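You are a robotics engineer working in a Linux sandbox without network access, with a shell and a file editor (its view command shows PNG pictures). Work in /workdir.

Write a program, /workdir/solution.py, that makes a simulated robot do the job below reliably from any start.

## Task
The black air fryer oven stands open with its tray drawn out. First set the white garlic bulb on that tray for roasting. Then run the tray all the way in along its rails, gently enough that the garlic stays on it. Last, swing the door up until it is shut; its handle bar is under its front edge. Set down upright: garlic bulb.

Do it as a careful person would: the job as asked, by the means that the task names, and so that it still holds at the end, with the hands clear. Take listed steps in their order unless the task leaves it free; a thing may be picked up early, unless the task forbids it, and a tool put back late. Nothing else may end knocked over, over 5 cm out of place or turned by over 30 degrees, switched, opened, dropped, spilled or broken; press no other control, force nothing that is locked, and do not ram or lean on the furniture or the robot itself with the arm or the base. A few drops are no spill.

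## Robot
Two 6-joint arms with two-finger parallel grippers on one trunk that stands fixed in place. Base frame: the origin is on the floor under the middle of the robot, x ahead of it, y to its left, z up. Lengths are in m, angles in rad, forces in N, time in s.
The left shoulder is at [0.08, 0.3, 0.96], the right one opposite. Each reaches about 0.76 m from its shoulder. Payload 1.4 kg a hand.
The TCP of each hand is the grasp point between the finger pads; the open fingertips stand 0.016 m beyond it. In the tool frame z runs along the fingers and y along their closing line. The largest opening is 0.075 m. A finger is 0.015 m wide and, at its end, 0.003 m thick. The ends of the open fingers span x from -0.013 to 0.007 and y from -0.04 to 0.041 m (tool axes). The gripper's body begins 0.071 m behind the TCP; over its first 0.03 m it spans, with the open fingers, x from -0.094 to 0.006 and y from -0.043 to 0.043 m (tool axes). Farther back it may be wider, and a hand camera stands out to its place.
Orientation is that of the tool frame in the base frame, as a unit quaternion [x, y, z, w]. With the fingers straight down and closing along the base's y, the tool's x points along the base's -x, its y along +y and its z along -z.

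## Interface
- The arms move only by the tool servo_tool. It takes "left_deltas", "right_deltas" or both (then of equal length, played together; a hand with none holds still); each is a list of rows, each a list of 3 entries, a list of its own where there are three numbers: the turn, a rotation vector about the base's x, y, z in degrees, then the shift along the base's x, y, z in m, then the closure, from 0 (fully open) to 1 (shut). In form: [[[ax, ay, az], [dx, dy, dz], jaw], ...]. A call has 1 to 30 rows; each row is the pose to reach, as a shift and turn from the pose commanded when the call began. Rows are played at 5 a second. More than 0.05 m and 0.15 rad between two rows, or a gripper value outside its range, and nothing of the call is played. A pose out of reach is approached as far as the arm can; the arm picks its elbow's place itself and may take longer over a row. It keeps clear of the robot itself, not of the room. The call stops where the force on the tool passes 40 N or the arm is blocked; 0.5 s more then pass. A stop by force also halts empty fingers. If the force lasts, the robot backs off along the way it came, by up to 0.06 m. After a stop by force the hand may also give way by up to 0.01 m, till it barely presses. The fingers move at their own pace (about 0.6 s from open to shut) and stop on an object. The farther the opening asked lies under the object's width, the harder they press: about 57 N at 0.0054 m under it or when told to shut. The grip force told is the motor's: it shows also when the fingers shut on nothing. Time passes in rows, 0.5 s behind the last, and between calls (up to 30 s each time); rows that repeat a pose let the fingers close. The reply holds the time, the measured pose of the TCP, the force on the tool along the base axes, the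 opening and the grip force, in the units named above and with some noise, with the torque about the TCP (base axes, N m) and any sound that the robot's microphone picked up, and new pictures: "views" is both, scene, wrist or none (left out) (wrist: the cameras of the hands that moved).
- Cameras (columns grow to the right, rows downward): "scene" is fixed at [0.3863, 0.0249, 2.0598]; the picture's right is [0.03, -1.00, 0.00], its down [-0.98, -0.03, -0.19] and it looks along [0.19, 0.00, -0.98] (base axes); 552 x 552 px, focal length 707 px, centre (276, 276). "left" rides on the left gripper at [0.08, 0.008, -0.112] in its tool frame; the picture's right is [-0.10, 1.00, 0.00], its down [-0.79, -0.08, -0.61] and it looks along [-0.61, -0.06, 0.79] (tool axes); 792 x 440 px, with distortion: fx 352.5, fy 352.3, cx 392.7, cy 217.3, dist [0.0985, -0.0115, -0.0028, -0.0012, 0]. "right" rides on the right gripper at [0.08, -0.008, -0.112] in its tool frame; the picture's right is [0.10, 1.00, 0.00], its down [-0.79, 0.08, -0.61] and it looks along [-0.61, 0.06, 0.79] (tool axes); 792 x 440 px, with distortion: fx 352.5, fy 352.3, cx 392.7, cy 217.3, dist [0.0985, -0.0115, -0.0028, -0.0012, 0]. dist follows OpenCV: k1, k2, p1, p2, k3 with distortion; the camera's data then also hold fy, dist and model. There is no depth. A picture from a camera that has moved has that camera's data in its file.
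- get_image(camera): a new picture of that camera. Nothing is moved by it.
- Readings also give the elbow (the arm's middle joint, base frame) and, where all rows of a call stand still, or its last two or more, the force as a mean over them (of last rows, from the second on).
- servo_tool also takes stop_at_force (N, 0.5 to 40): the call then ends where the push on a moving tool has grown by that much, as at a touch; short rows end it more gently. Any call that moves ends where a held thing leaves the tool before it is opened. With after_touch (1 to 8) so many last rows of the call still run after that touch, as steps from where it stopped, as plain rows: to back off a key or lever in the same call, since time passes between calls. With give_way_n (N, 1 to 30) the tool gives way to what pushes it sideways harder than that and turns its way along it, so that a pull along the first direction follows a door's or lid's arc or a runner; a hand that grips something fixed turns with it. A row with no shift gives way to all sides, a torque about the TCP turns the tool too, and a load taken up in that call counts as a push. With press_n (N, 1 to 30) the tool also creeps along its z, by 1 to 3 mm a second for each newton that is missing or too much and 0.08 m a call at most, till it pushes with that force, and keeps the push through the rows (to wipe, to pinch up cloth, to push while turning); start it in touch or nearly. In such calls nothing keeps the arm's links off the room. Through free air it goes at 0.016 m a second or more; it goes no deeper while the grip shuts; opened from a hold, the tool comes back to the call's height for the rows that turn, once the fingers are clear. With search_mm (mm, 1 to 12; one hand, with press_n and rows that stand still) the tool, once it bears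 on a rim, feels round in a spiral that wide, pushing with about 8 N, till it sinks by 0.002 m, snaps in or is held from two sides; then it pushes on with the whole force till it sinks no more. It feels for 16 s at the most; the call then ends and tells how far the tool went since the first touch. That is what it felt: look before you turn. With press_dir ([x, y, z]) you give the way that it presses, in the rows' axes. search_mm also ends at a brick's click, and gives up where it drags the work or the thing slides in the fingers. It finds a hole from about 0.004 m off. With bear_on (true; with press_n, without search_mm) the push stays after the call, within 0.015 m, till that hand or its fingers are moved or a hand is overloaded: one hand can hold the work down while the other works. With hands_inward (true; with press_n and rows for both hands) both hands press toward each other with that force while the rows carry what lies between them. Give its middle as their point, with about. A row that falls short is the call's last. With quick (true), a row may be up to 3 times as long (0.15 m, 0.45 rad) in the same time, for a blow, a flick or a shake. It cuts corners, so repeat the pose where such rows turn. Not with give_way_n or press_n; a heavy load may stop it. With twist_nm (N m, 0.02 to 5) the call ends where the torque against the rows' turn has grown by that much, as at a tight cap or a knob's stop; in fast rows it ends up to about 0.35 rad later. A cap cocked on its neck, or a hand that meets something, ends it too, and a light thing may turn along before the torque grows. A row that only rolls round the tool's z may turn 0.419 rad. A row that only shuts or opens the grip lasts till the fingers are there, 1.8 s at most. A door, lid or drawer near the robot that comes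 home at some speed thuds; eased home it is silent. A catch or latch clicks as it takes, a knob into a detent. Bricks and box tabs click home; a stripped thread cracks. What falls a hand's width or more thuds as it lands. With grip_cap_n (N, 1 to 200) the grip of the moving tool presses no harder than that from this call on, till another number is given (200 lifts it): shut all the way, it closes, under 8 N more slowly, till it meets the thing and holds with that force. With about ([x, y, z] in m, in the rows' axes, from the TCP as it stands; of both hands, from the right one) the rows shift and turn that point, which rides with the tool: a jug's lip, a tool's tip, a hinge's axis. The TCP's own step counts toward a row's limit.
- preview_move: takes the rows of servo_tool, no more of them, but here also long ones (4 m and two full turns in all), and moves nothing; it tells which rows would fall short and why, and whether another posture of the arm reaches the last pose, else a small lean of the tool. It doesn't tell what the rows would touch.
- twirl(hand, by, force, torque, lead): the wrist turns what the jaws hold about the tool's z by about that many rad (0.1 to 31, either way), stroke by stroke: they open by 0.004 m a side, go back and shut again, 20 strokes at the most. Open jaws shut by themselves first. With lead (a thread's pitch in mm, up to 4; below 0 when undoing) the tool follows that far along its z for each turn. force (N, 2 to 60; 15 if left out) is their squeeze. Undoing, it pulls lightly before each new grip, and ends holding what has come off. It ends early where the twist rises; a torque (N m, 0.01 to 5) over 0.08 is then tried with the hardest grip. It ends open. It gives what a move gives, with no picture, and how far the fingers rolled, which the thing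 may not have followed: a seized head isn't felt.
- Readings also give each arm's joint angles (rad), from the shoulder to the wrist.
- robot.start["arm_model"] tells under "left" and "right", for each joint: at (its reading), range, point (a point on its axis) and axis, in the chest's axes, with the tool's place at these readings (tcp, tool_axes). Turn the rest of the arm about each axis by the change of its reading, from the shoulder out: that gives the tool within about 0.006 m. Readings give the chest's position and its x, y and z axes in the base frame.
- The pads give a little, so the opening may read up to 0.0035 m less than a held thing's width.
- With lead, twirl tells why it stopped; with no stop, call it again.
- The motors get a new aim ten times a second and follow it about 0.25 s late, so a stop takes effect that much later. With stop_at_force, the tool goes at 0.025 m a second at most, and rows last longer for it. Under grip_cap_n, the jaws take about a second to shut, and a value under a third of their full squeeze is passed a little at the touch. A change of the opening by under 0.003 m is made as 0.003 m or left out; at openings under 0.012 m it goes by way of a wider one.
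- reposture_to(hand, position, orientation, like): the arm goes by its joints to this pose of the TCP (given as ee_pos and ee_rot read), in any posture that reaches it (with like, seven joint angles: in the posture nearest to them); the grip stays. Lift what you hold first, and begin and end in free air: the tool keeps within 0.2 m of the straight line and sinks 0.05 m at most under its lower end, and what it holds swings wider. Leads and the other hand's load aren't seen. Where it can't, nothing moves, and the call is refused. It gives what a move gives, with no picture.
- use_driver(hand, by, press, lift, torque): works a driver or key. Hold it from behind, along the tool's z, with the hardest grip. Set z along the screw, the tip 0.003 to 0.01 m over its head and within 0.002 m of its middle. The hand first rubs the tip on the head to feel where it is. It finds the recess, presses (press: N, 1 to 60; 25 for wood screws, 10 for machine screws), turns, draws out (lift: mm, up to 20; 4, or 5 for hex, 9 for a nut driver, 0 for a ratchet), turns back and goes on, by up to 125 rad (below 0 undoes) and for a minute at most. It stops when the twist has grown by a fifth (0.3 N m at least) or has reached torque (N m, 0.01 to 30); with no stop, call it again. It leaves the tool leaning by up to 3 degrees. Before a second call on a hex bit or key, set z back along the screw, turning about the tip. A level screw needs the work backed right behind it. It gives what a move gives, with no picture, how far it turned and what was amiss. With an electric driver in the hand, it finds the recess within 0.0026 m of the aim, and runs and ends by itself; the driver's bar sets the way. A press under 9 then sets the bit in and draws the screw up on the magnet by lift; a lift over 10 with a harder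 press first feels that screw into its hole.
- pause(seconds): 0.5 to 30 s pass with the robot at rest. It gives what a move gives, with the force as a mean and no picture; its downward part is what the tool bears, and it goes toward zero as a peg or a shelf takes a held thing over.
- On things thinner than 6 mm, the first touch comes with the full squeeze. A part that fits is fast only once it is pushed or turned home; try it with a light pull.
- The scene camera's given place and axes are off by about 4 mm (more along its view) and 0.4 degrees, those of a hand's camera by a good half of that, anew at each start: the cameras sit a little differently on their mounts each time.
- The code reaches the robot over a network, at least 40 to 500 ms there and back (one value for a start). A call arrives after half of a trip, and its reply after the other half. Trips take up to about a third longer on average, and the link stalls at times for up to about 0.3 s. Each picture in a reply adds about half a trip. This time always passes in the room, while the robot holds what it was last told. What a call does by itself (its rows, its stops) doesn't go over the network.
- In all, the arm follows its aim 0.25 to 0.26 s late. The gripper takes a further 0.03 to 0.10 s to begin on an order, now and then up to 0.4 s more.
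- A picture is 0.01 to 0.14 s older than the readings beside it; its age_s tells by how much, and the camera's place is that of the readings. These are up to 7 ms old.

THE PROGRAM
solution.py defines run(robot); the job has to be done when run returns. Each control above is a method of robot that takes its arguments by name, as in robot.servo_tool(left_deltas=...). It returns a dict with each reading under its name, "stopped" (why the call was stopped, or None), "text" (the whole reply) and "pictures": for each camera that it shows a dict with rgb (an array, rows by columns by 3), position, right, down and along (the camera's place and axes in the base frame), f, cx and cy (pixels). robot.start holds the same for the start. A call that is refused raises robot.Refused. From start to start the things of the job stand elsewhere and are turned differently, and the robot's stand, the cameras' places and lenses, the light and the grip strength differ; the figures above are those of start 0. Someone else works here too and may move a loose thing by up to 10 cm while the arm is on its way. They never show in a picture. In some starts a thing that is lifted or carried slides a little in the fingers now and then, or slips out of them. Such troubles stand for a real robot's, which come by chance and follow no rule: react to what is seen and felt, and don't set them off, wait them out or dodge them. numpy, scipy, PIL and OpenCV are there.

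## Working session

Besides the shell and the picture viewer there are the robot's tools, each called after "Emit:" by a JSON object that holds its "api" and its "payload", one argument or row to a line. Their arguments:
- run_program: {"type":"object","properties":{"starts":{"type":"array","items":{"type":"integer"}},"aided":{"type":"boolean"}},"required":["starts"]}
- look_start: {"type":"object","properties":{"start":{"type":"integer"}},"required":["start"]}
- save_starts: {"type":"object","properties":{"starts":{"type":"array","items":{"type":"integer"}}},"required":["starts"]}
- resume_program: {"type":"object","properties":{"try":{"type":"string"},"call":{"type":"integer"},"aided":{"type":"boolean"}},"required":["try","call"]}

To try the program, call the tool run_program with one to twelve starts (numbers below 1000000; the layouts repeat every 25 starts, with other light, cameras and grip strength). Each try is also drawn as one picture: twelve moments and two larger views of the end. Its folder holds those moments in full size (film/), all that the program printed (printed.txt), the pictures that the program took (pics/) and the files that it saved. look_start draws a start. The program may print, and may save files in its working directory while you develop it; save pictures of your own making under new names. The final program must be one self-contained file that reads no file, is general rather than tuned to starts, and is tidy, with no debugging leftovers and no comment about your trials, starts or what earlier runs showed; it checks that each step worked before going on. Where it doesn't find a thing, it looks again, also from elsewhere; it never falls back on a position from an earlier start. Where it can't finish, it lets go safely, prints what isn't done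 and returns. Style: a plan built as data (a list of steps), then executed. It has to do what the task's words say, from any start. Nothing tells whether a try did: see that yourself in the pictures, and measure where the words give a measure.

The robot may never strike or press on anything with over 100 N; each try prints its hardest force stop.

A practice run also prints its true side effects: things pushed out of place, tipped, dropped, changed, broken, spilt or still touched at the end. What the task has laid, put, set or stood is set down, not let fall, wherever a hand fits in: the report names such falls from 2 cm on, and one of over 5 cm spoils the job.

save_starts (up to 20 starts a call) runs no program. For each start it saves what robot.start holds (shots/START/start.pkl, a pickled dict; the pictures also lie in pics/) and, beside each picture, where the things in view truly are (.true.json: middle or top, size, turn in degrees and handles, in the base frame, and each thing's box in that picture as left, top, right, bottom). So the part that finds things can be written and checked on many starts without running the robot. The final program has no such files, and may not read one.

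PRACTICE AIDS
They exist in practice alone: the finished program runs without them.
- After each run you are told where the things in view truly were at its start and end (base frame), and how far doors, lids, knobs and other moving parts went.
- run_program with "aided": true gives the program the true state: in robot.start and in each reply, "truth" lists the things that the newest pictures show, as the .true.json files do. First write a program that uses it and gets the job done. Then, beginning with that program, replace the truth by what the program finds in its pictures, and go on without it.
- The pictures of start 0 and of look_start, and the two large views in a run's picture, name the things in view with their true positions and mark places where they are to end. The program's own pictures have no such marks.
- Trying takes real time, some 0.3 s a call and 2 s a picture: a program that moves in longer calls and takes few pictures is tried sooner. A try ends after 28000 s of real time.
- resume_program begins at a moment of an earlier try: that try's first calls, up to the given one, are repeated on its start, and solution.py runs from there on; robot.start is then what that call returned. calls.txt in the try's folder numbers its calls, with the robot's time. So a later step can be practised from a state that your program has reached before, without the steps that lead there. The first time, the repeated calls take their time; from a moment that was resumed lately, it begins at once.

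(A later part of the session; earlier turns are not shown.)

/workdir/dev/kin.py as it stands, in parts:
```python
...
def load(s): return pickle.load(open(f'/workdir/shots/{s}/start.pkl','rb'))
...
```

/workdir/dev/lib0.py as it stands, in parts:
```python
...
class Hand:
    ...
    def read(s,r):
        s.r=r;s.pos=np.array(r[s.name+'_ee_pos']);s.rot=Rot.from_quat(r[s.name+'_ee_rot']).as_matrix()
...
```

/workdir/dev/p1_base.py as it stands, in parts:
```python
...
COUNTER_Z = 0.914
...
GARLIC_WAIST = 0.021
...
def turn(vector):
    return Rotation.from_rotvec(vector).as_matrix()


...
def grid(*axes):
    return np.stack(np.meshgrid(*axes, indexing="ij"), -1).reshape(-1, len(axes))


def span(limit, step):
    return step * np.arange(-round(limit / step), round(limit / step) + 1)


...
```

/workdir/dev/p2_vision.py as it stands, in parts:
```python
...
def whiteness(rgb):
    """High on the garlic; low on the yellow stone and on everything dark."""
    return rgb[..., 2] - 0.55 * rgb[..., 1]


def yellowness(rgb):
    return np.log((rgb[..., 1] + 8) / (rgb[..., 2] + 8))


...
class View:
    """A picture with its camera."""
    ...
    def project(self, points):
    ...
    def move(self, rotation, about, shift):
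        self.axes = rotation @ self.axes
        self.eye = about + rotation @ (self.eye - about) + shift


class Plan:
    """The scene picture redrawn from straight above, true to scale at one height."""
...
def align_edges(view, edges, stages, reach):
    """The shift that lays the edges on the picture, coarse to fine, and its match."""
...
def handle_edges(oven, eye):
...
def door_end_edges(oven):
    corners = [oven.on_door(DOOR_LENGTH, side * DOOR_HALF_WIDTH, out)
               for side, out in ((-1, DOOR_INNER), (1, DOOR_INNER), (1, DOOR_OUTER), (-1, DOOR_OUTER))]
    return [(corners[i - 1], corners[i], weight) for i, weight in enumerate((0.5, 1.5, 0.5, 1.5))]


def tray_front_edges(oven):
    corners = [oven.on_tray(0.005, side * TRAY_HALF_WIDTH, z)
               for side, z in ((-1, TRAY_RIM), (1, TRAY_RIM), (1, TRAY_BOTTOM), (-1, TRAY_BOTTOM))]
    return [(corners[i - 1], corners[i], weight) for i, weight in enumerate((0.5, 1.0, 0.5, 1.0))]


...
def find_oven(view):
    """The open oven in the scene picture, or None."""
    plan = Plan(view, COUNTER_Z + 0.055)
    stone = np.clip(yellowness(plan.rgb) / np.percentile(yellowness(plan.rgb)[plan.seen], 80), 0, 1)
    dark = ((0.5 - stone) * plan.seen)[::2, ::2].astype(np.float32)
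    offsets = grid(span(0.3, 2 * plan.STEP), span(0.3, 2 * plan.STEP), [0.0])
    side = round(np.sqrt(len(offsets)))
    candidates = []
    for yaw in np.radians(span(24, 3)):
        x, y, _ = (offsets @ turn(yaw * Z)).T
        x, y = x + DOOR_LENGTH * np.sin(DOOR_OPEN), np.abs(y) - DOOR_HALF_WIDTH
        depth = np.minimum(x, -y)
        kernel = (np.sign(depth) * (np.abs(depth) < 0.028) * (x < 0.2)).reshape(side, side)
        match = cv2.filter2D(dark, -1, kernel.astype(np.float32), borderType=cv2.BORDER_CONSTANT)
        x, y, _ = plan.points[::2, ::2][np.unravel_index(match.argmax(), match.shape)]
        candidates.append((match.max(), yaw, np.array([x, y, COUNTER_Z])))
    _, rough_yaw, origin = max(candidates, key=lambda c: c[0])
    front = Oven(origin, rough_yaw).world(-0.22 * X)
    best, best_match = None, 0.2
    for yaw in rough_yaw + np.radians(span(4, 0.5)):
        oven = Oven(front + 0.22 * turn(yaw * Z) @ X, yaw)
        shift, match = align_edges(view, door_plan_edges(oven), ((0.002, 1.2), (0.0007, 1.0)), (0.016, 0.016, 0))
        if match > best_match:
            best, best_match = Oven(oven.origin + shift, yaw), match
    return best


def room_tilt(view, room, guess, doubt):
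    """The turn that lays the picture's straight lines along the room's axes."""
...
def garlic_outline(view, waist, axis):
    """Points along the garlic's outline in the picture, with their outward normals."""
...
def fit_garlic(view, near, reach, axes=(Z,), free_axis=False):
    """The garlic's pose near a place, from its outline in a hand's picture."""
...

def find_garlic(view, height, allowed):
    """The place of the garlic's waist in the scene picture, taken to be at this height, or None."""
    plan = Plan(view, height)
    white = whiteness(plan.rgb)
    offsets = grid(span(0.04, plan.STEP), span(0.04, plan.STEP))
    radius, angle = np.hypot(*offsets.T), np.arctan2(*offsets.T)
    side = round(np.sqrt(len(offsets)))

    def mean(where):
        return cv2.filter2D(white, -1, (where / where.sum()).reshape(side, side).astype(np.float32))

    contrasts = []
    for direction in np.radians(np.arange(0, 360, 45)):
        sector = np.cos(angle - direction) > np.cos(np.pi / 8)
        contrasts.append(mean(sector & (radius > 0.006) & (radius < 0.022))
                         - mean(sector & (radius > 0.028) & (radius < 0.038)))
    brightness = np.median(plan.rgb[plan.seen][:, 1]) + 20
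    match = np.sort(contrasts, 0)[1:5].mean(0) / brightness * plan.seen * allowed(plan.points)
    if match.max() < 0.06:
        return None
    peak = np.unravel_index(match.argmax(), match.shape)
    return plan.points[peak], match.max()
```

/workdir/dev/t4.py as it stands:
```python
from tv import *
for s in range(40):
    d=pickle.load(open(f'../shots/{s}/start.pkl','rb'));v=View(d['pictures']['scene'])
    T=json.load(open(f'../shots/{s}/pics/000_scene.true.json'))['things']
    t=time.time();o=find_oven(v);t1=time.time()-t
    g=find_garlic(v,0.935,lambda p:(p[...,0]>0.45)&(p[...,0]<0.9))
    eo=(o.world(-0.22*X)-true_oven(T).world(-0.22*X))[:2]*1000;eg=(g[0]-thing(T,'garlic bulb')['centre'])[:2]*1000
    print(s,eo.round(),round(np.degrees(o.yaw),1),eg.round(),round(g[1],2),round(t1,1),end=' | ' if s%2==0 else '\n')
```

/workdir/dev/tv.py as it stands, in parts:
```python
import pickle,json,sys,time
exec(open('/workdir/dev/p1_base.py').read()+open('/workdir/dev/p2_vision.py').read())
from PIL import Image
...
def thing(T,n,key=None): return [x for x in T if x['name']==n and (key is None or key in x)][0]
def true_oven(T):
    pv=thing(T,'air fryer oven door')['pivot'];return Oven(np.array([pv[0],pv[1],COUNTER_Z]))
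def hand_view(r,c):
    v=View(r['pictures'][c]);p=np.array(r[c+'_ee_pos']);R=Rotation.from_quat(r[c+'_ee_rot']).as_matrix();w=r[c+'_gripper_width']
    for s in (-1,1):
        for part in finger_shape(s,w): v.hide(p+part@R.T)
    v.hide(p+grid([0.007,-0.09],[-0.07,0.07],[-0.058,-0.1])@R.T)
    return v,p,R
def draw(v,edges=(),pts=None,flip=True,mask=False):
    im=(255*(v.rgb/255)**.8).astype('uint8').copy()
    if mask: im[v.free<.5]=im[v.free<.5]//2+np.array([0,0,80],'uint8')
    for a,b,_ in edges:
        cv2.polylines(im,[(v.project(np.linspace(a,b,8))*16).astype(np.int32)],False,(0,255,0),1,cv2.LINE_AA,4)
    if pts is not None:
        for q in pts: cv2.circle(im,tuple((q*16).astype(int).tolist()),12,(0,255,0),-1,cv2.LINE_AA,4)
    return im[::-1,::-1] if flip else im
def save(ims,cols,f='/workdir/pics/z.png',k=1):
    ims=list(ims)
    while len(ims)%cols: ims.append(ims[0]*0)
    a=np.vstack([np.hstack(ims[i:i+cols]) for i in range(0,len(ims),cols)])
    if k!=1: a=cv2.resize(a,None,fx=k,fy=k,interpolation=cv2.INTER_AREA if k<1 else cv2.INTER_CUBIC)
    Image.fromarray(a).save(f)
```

```bash
cd /workdir/dev; python3 - <<'EOF'
from tv import *
ims=[]
for s in (25,27,32,33,38,39):
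    d=pickle.load(open(f'../shots/{s}/start.pkl','rb'));v=View(d['pictures']['scene'])
    p=Plan(v,0.94);ims.append(p.rgb[::-1,::-1].astype('uint8')[40:330,20:600])
save(ims,2)
EOF
```

```text
(no output)
```

View /workdir/pics/z.png

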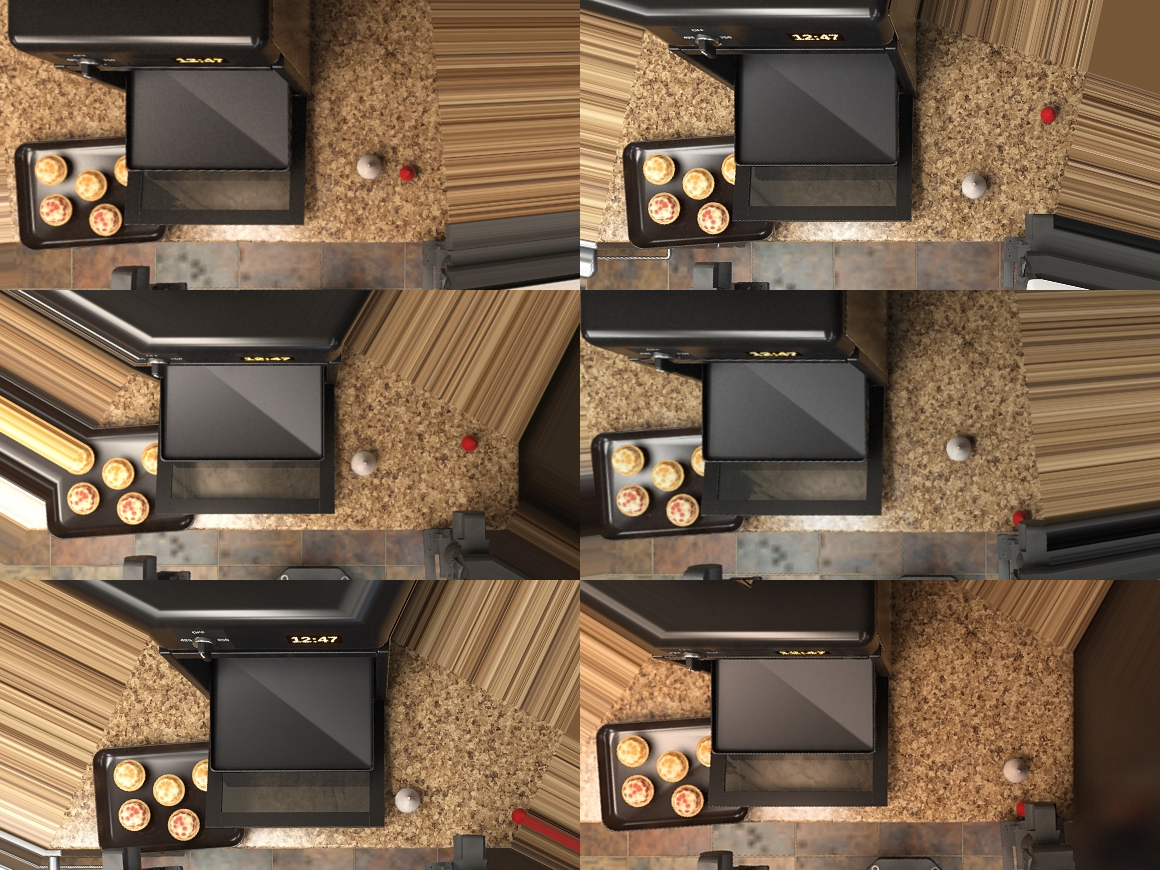

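```bash
cd /workdir/dev; python3 - <<'EOF'
s=open('p2_vision.py').read()
s=s.replace('''    stone = np.clip(yellowness(plan.rgb) / np.percentile(yellowness(plan.rgb)[plan.seen], 80), 0, 1)
    dark = ((0.5 - stone) * plan.seen)[::2, ::2].astype(np.float32)
''','''    red = ndimage.uniform_filter(plan.rgb[..., 0], 3)
    dark = np.clip(0.65 - red / np.percentile(red[plan.seen], 75), -0.3, 0.3)
    dark = (dark * plan.seen)[::2, ::2].astype(np.float32)
''')
a=s.index('def find_garlic')
s=s[:a]+'''def find_garlic(view, height, allowed):
    """The garlic's waist in the scene picture, taken to be at this height, or None."""
    plan = Plan(view, height)
    offsets = grid(span(0.04, plan.STEP), span(0.04, plan.STEP))
    radius, angle = np.hypot(*offsets.T), np.arctan2(*offsets.T)
    side = round(np.sqrt(len(offsets)))

    def mean(image, where):
        return cv2.filter2D(image, -1, (where / where.sum()).reshape(side, side).astype(np.float32))

    white, yellow = whiteness(plan.rgb), yellowness(plan.rgb)
    contrasts = []
    for direction in np.radians(np.arange(0, 360, 45)):
        sector = np.cos(angle - direction) > np.cos(np.pi / 8)
        contrasts.append(mean(white, sector & (radius > 0.006) & (radius < 0.022))
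                         - mean(white, sector & (radius > 0.028) & (radius < 0.038)))
    pale = np.clip((np.percentile(yellow[plan.seen], 75) - mean(yellow, radius < 0.02)) / 0.15, 0, 1)
    brightness = np.percentile(plan.rgb[plan.seen][:, 1], 75)
    match = np.sort(contrasts, 0)[1:5].mean(0) / brightness * pale * plan.seen * allowed(plan.points)
    if match.max() < 0.1:
        return None
    rough = plan.points[np.unravel_index(match.argmax(), match.shape)]
    ray = fit_garlic(view, rough, 0.01).waist - view.eye
    return view.eye + ray * (height - view.eye[2]) / ray[2], match.max()


'''
open('p2_vision.py','w').write(s)
EOF
python3 t4.py
cat > t5.py <<'EOF'
from tv import *
ims=[];gi=[]
for s in (0,18,13,14,19,21,7,6):
    L=dict(pickle.load(open(f'../runs/005_start{s}/log.pkl','rb')))
    o=true_oven(L['start']['truth']);print('start',s)
    for c,tags in (('right',('start','g1','g2')),('left',('start','o1','o2','o3','o4','o5'))):
        w=np.zeros(3);doubt=np.radians(3.5)
        for tag in tags:
            r=L[tag];v,p,R=hand_view(r,c)
            w=room_tilt(v,np.eye(3),w,doubt);doubt=np.radians(2);v.move(turn(w),p,0)
            txt=f'{tag} {np.degrees(w).round(1)}'
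            if tag[0]=='g':
                g=np.array(thing(r['truth'],'garlic bulb')['centre']);g[2]=COUNTER_Z+GARLIC_WAIST
                t=time.time();b=fit_garlic(v,g,0.03);txt+=f' {((g-b.waist)*1000).round(1)} {b.match:.2f} {time.time()-t:.1f}s'
                u=v.project(b.waist);im=draw(v,pts=garlic_outline(v,b.waist,b.axis)[0],flip=False)
                gi.append(cv2.getRectSubPix(np.ascontiguousarray(im),(180,180),tuple(u))[::-1,::-1])
            if tag in('o1','o2','o5'):
                E=handle_edges(o,v.eye)+door_end_edges(o)+tray_front_edges(o)
                sh,m=align_edges(v,E,((0.003,3.0),(0.001,1.5),(0.0004,1.0)),(0.027,)*3)
                txt+=f' {(-sh*1000).round(1)} {m:.2f}'
                v.move(np.eye(3),p,-sh)
                if s in (18,21) and tag!='o2': ims.append(draw(v,handle_edges(o,v.eye)+door_end_edges(o)+tray_front_edges(o),mask=True))
            print('   ',c[0],txt,end=';')
        print()
save(ims,2);save(gi,8,'/workdir/pics/z2.png')
EOF
python3 t5.py
```

```text
0 [ 6. -8.] 0.0 [ 1. -1.] 0.42 0.5 | 1 [2. 7.] -0.5 [-1. 11.] 0.44 0.7
2 [-2. 13.] 0.0 [-8. 21.] 0.42 0.5 | 3 [ 0. -1.] 0.0 [-5.  4.] 0.48 0.5
4 [-5. -7.] 0.0 [-5.  4.] 0.36 0.5 | 5 [-4.  1.] 0.0 [-7.  8.] 0.44 0.5
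6 [-8.  1.] 0.5 [-9. 12.] 0.38 0.6 | 7 [ 9. -5.] 0.0 [ 5. -0.] 0.5 0.5
8 [-1.  3.] 0.5 [-3. 10.] 0.49 0.5 | 9 [  6. -11.] -0.5 [ 4. -3.] 0.44 0.5
10 [-6.  5.] 0.0 [-9. 15.] 0.44 0.5 | 11 [ 5. -8.] 0.5 [ 2. -0.] 0.42 0.9
12 [10.  3.] 0.5 [ 5. 12.] 0.38 0.5 | 13 [-2. -4.] 0.0 [-2. -3.] 0.39 0.4
14 [3. 2.] 0.5 [ 6. 10.] 0.41 0.5 | 15 [10. -6.] 0.5 [9. 2.] 0.42 0.4
16 [-10.   7.] 0.0 [-10.  11.] 0.46 0.4 | 17 [ 6. -3.] 0.0 [-0.  4.] 0.4 0.5
18 [-3. -2.] 0.0 [-1.  3.] 0.35 0.5 | 19 [-10.   2.] 0.0 [-15.  11.] 0.36 0.4
20 [  2. -11.] -0.5 [-6. -7.] 0.43 0.4 | 21 [4. 0.] 0.0 [3. 0.] 0.42 0.5
22 [4. 4.] 0.0 [-1. 10.] 0.41 0.4 | 23 [-1. -8.] -0.5 [-4. -1.] 0.39 0.5
24 [-4.  4.] -0.5 [-9. 13.] 0.4 0.4 | 25 [ 0. -1.] -0.5 [ 14. 572.] 0.3 0.4
26 [ 4. 10.] 0.5 [ 1. 19.] 0.45 0.4 | 27 [ 3. -4.] 0.0 [ 3. -1.] 0.33 0.4
28 [ 3. -4.] 0.5 [ 2. -4.] 0.47 0.4 | 29 [-1.  3.] 0.5 [-2. 12.] 0.43 0.4
30 [10.  3.] 0.5 [8. 9.] 0.46 0.4 | 31 [5. 0.] 0.5 [3. 7.] 0.46 0.4
32 [ 4. -5.] -0.5 [-107.  656.] 0.32 0.4 | 33 [-0.  5.] -0.5 [ -3. 601.] 0.32 0.4
34 [ 1. 14.] 0.5 [-1. 20.] 0.47 0.4 | 35 [6. 4.] 0.0 [ 3. 13.] 0.41 0.4
36 [2. 9.] -0.5 [-5. 14.] 0.43 0.4 | 37 [2. 1.] 0.5 [-3.  9.] 0.45 0.4
38 [ 0. -6.] 0.0 [ 1. -4.] 0.38 0.4 | 39 [-2. -5.] 0.0 [ 59. 704.] 0.32 0.4
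start 0
    r start [ 0.8 -1.3  0.4];    r g1 [ 0.3 -0.8  0.7] [-16.1  -6.3   9.4] 0.60 0.1s;    r g2 [ 0.3 -0.7  0.2] [-4.7 -1.   5.7] 0.60 0.1s;
    l start [2.1 2.3 1.1];    l o1 [0.9 2.6 2.7] [ 20.4   5.  -14. ] 0.41;    l o2 [0.5 2.3 2. ] [-26.6  17.2  -2.6] 0.43;    l o3 [0.1 2.9 1.7];    l o4 [-0.2  3.5  2. ];    l o5 [-0.6  3.4  1.9] [-29.4 -29.6  -3. ] 0.40;
start 18
    r start [-0.5 -0.3  1.4];    r g1 [-1.3 -0.3  0.9] [-31.9  -2.2   9.2] 0.60 0.1s;    r g2 [ 0.  -0.2 -0.4] [-14.1   0.9   2.3] 0.51 0.1s;
    l start [ 0.7  1.5 -0.6];    l o1 [1.8 1.4 0.5] [ -2.4   4.8 -10. ] 0.42;    l o2 [1.5 1.2 0. ] [ 20.4   8.4 -12.4] 0.42;    l o3 [1.2 2.1 0.8];    l o4 [0.8 1.1 0.2];    l o5 [0.8 1.8 0.4] [-32.6 -27.8  -1. ] 0.40;
start 13
    r start [2.3 2.7 4.6];    r g1 [-2.9  2.5  3.8] [ -0.7  -2.9 -11.6] 0.63 0.1s;    r g2 [-2.7  2.9  4.5] [  0.7  -4.7 -11.5] 0.56 0.1s;
    l start [-2.9 -3.4  3.8];    l o1 [-5.4 -0.3  0. ] [-7.4 -4.   3.6] 0.43;    l o2 [-5.4 -0.5 -0.4] [-10.2  -9.    5.6] 0.44;    l o3 [-4.7 -1.5 -0.7];    l o4 [-4.6 -1.6 -0.6];    l o5 [-4.7  0.  -1.4] [-21.6 -18.   22.4] 0.37;
start 14
    r start [-2.   1.7  3.5];    r g1 [-3.4 -0.5  1.7] [-23.2  -5.2  -5.5] 0.56 0.1s;    r g2 [-3.3  0.2  2.9] [-26.9  -7.   -5.4] 0.46 0.1s;
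    l start [-0.9  1.6 -1. ];    l o1 [ 1.8  2.  -0.8] [ 20.6  -7.6 -14.4] 0.40;    l o2 [ 2.   1.8 -1.6] [  9.  -5. -13.] 0.41;    l o3 [ 1.3  1.9 -1.9];    l o4 [ 1.2  2.5 -1.3];    l o5 [ 1.8  2.  -1. ] [-16.4 -27.6  -2.4] 0.39;
start 19
    r start [ 2.1  2.2 -1.3];    r g1 [0.8 3.1 0.9] [-31.2 -18.4  -7.3] 0.60 0.1s;    r g2 [0.7 3.  2.2] [-60.1  -2.5 -15.2] 0.48 0.1s;
    l start [-1.6 -1.1  1.9];    l o1 [-2.1 -1.  -0.1] [25.4  1.6 -3.4] 0.40;    l o2 [-2.  -0.5 -0.6] [-27.2  14.4  13. ] 0.44;    l o3 [-1.9 -0.3 -0.5];    l o4 [-1.9 -0.4 -0.6];    l o5 [-1.7  0.4 -0.9] [-17.2 -20.2  12.6] 0.40;
start 21
    r start [-0.7 -3.6  1.5];    r g1 [-0.8 -3.5  0.7] [-5.7 -3.2 10.8] 0.61 0.1s;    r g2 [-0.9 -3.   0.2] [-1.8 -2.5  8.8] 0.52 0.1s;
    l start [ 1.8  0.2 -2.2];    l o1 [ 3.1 -0.5  0.1] [20.4  3.  -7.4] 0.38;    l o2 [ 3.  -0.4  0.5] [-32.6  16.    4. ] 0.41;    l o3 [2.8 0.3 0.2];    l o4 [ 2.8 -0.1  0.6];    l o5 [2.7 0.3 1.2] [-19.6 -30.8   4.8] 0.40;
start 7
    r start [-0.1  0.5  3.2];    r g1 [-2.9  0.1  2.1] [-2.2 -4.6  0.6] 0.64 0.1s;    r g2 [-3.   0.2  1.3] [-1.  -3.3 -0.4] 0.59 0.1s;
    l start [-1.   3.  -0.2];    l o1 [ 1.9  2.9 -1.2] [ 19.    1.4 -20. ] 0.40;    l o2 [ 2.2  2.9 -1.8] [ 13.   -1.  -18.6] 0.40;    l o3 [ 1.2  3.4 -0.3];    l o4 [ 1.   3.5 -0.7];    l o5 [ 1.5  3.3 -0.9] [ -5.8 -27.6  -9.6] 0.37;
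start 6
    r start [ 0.6 -3.7  4.4];    r g1 [-2.5 -3.6  2.9] [-10.1  -1.3  13.7] 0.63 0.1s;    r g2 [-2.7 -3.5  2.9] [-12.7   1.5  10.3] 0.59 0.1s;
    l start [-0.3 -1.8  1.3];    l o1 [-1.1 -1.3  1.3] [18.4  1.6 -2.8] 0.39;    l o2 [-1.1 -1.3 -0. ] [-7.4 -2.4  1. ] 0.40;    l o3 [-1.1 -1.1  0.1];    l o4 [-0.9 -1.4  0.5];    l o5 [-1.  -0.8  0.2] [-22.4 -23.8  13.6] 0.40;
```

View /workdir/pics/z.png

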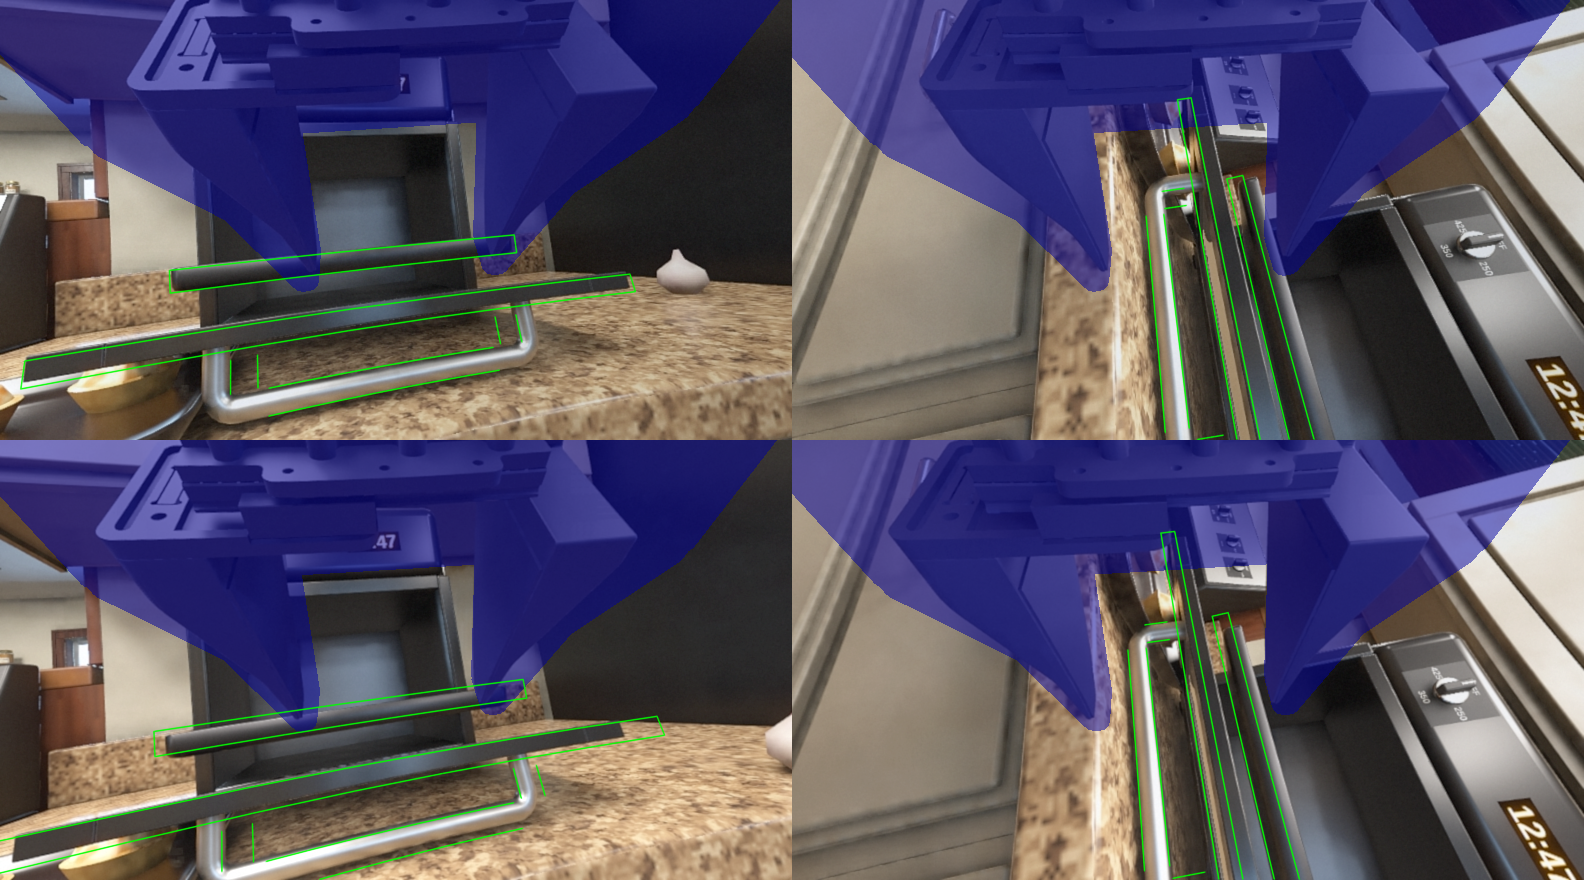

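View /workdir/pics/z2.png

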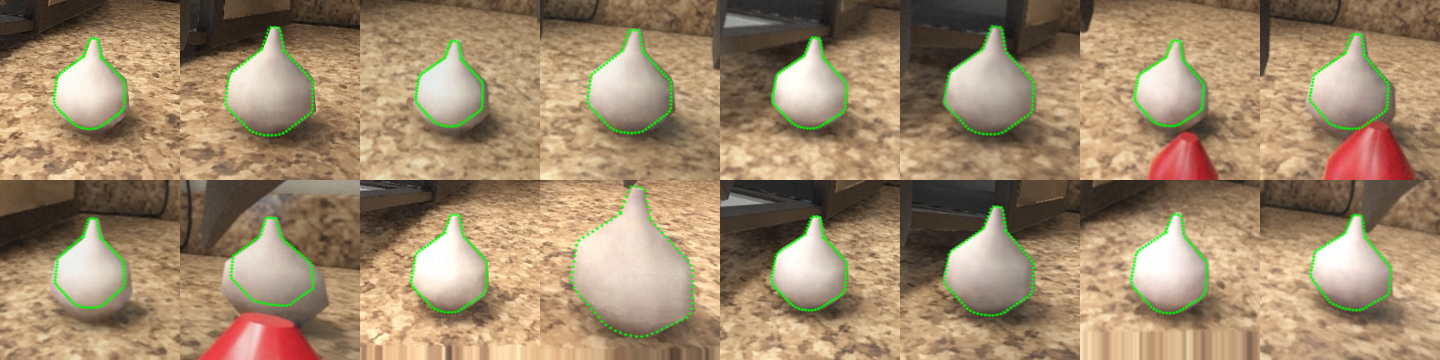

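```bash
cd /workdir && ls -la . dev runs && cat dev/p1_base.py
```

```text
.:
total 32
drwxr-xr-x  7 agent agent 4096 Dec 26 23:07 .
drwxr-xr-x 22 root  root  4096 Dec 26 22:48 ..
drwxr-xr-x  2 agent agent 4096 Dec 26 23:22 dev
drwxr-xr-x  2 agent agent 4096 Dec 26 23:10 pics
drwxr-xr-x 12 agent agent 4096 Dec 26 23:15 runs
drwxr-xr-x 42 agent agent 4096 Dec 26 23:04 shots
-rw-r--r--  1 agent agent 3013 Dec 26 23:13 solution.py
drwxr-xr-x  3 agent agent 4096 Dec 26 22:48 start0

dev:
total 80
drwxr-xr-x 2 agent agent  4096 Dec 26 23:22 .
drwxr-xr-x 7 agent agent  4096 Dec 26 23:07 ..
-rw-r--r-- 1 agent agent   652 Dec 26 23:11 crop.py
-rw-r--r-- 1 agent agent   724 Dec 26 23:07 e1.py
-rw-r--r-- 1 agent agent  1266 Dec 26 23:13 e2.py
-rw-r--r-- 1 agent agent  1601 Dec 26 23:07 kin.py
-rw-r--r-- 1 agent agent  1747 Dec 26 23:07 lib0.py
-rw-r--r-- 1 agent agent   626 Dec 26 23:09 mont.py
-rw-r--r-- 1 agent agent  3435 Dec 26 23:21 p1_base.py
-rw-r--r-- 1 agent agent 13744 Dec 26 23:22 p2_vision.py
-rw-r--r-- 1 agent agent   716 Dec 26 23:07 t1.py
-rw-r--r-- 1 agent agent  1321 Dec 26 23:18 t2.py
-rw-r--r-- 1 agent agent  2271 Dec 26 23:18 t3.py
-rw-r--r-- 1 agent agent   548 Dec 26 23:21 t4.py
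-rw-r--r-- 1 agent agent  1520 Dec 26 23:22 t5.py
-rw-r--r-- 1 agent agent  1513 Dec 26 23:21 tv.py
-rw-r--r-- 1 agent agent  2009 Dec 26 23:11 vis0.py

runs:
total 48
drwxr-xr-x 12 agent agent 4096 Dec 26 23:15 .
drwxr-xr-x  7 agent agent 4096 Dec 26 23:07 ..
drwxr-xr-x  3 agent agent 4096 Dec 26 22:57 002_start1
drwxr-xr-x  4 agent agent 4096 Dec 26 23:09 004_start0
drwxr-xr-x  4 agent agent 4096 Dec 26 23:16 005_start0
drwxr-xr-x  4 agent agent 4096 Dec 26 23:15 005_start13
drwxr-xr-x  4 agent agent 4096 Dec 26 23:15 005_start14
drwxr-xr-x  4 agent agent 4096 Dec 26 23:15 005_start18
drwxr-xr-x  4 agent agent 4096 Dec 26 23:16 005_start19
drwxr-xr-x  4 agent agent 4096 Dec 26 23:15 005_start21
drwxr-xr-x  4 agent agent 4096 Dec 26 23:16 005_start6
drwxr-xr-x  4 agent agent 4096 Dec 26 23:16 005_start7
"""Set the garlic on the air fryer's tray, run the tray in and shut the door.

The scene camera gives the layout. The hands are read several degrees and
millimetres off, so before each fine move a hand's own camera corrects it: its
turn from the kitchen's straight edges, its place from the outline of the oven
or of the garlic.
"""
from collections import namedtuple
from dataclasses import dataclass, field
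from itertools import product

import cv2
import numpy as np
from scipy import ndimage
from scipy.optimize import least_squares, minimize
from scipy.spatial.transform import Rotation

X, Y, Z = np.eye(3)

# Sizes of the things (m). Oven axes: from the counter under the middle of the
# hinge, x into the oven, y to the left, z up.
COUNTER_Z = 0.914
HINGE_Z = 0.020
DOOR_OPEN = np.radians(81.8)
DOOR_LENGTH, DOOR_HALF_WIDTH = 0.254, 0.174
DOOR_INNER, DOOR_OUTER = -0.001, 0.011
WINDOW_TOP, WINDOW_HALF_WIDTH = 0.224, 0.144
BAR_ALONG, BAR_OUT, BAR_HALF_LENGTH, BAR_RADIUS = 0.2363, 0.043, 0.085, 0.007
TRAY_FRONT, TRAY_DEPTH, TRAY_HALF_WIDTH, TRAY_TRAVEL = -0.148, 0.243, 0.155, 0.17
TRAY_BOTTOM, TRAY_FLOOR, TRAY_RIM = 0.076, 0.079, 0.094
OVEN_DEPTH, OVEN_HEIGHT = 0.33, 0.39
GARLIC_RINGS = np.array([[0.012, 0.0], [0.025, 0.013], [0.024, 0.028],
                         [0.0065, 0.044], [0.003, 0.057]])
GARLIC_WAIST = 0.021


class Trouble(Exception):
    """A step that cannot be completed."""


def unit(v):
    return v / np.linalg.norm(v, axis=-1, keepdims=True)


def turn(vector):
    return Rotation.from_rotvec(vector).as_matrix()


def turn_vector(matrix):
    return Rotation.from_matrix(matrix).as_rotvec()


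def grid(*axes):
    return np.stack(np.meshgrid(*axes, indexing="ij"), -1).reshape(-1, len(axes))


def span(limit, step):
    return step * np.arange(-round(limit / step), round(limit / step) + 1)


def heading(v):
    return np.degrees(np.arctan2(v[1], v[0]))


def attitude(yaw, pitch, roll=0.0):
    """Tool axes for fingers that point along yaw and down by pitch (degrees)."""
    level = np.array([-Z, Y, X]).T
    return Rotation.from_euler("ZYX", [yaw, pitch, roll], degrees=True).as_matrix() @ level


def finger_shape(side, opening):
    """Corners of one finger's blade and of its base, in tool axes."""
    def slab(z, back, thickness):
        return [[x, side * (opening / 2 + t), z] for x in (0.007, -back) for t in (0.0, thickness)]
    return (np.array(slab(0.016, 0.008, 0.003) + slab(-0.03, 0.038, 0.014)),
            np.array(slab(-0.03, 0.038, 0.014) + slab(-0.055, 0.085, 0.032) + slab(-0.068, 0.085, 0.032)))


@dataclass
class Oven:
    origin: np.ndarray
    yaw: float = 0.0
    door: float = DOOR_OPEN
    tray_in: float = 0.0

    @property
    def axes(self):
        return turn(self.yaw * Z)

    def world(self, points):
        return self.origin + np.asarray(points, float) @ self.axes.T

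    def local(self, points):
        return (np.asarray(points, float) - self.origin) @ self.axes

    def on_door(self, along, y, out, angle=None):
        """The point so far up the door from its hinge and out from its plane."""
        angle = self.door if angle is None else angle
        s, c = np.sin(angle), np.cos(angle)
        return self.world([-along * s - out * c, y, HINGE_Z + along * c - out * s])

    def on_tray(self, back, y, z):
        """The point so far behind the tray's front rim."""
        return self.world([TRAY_FRONT + self.tray_in + back, y, z])
```

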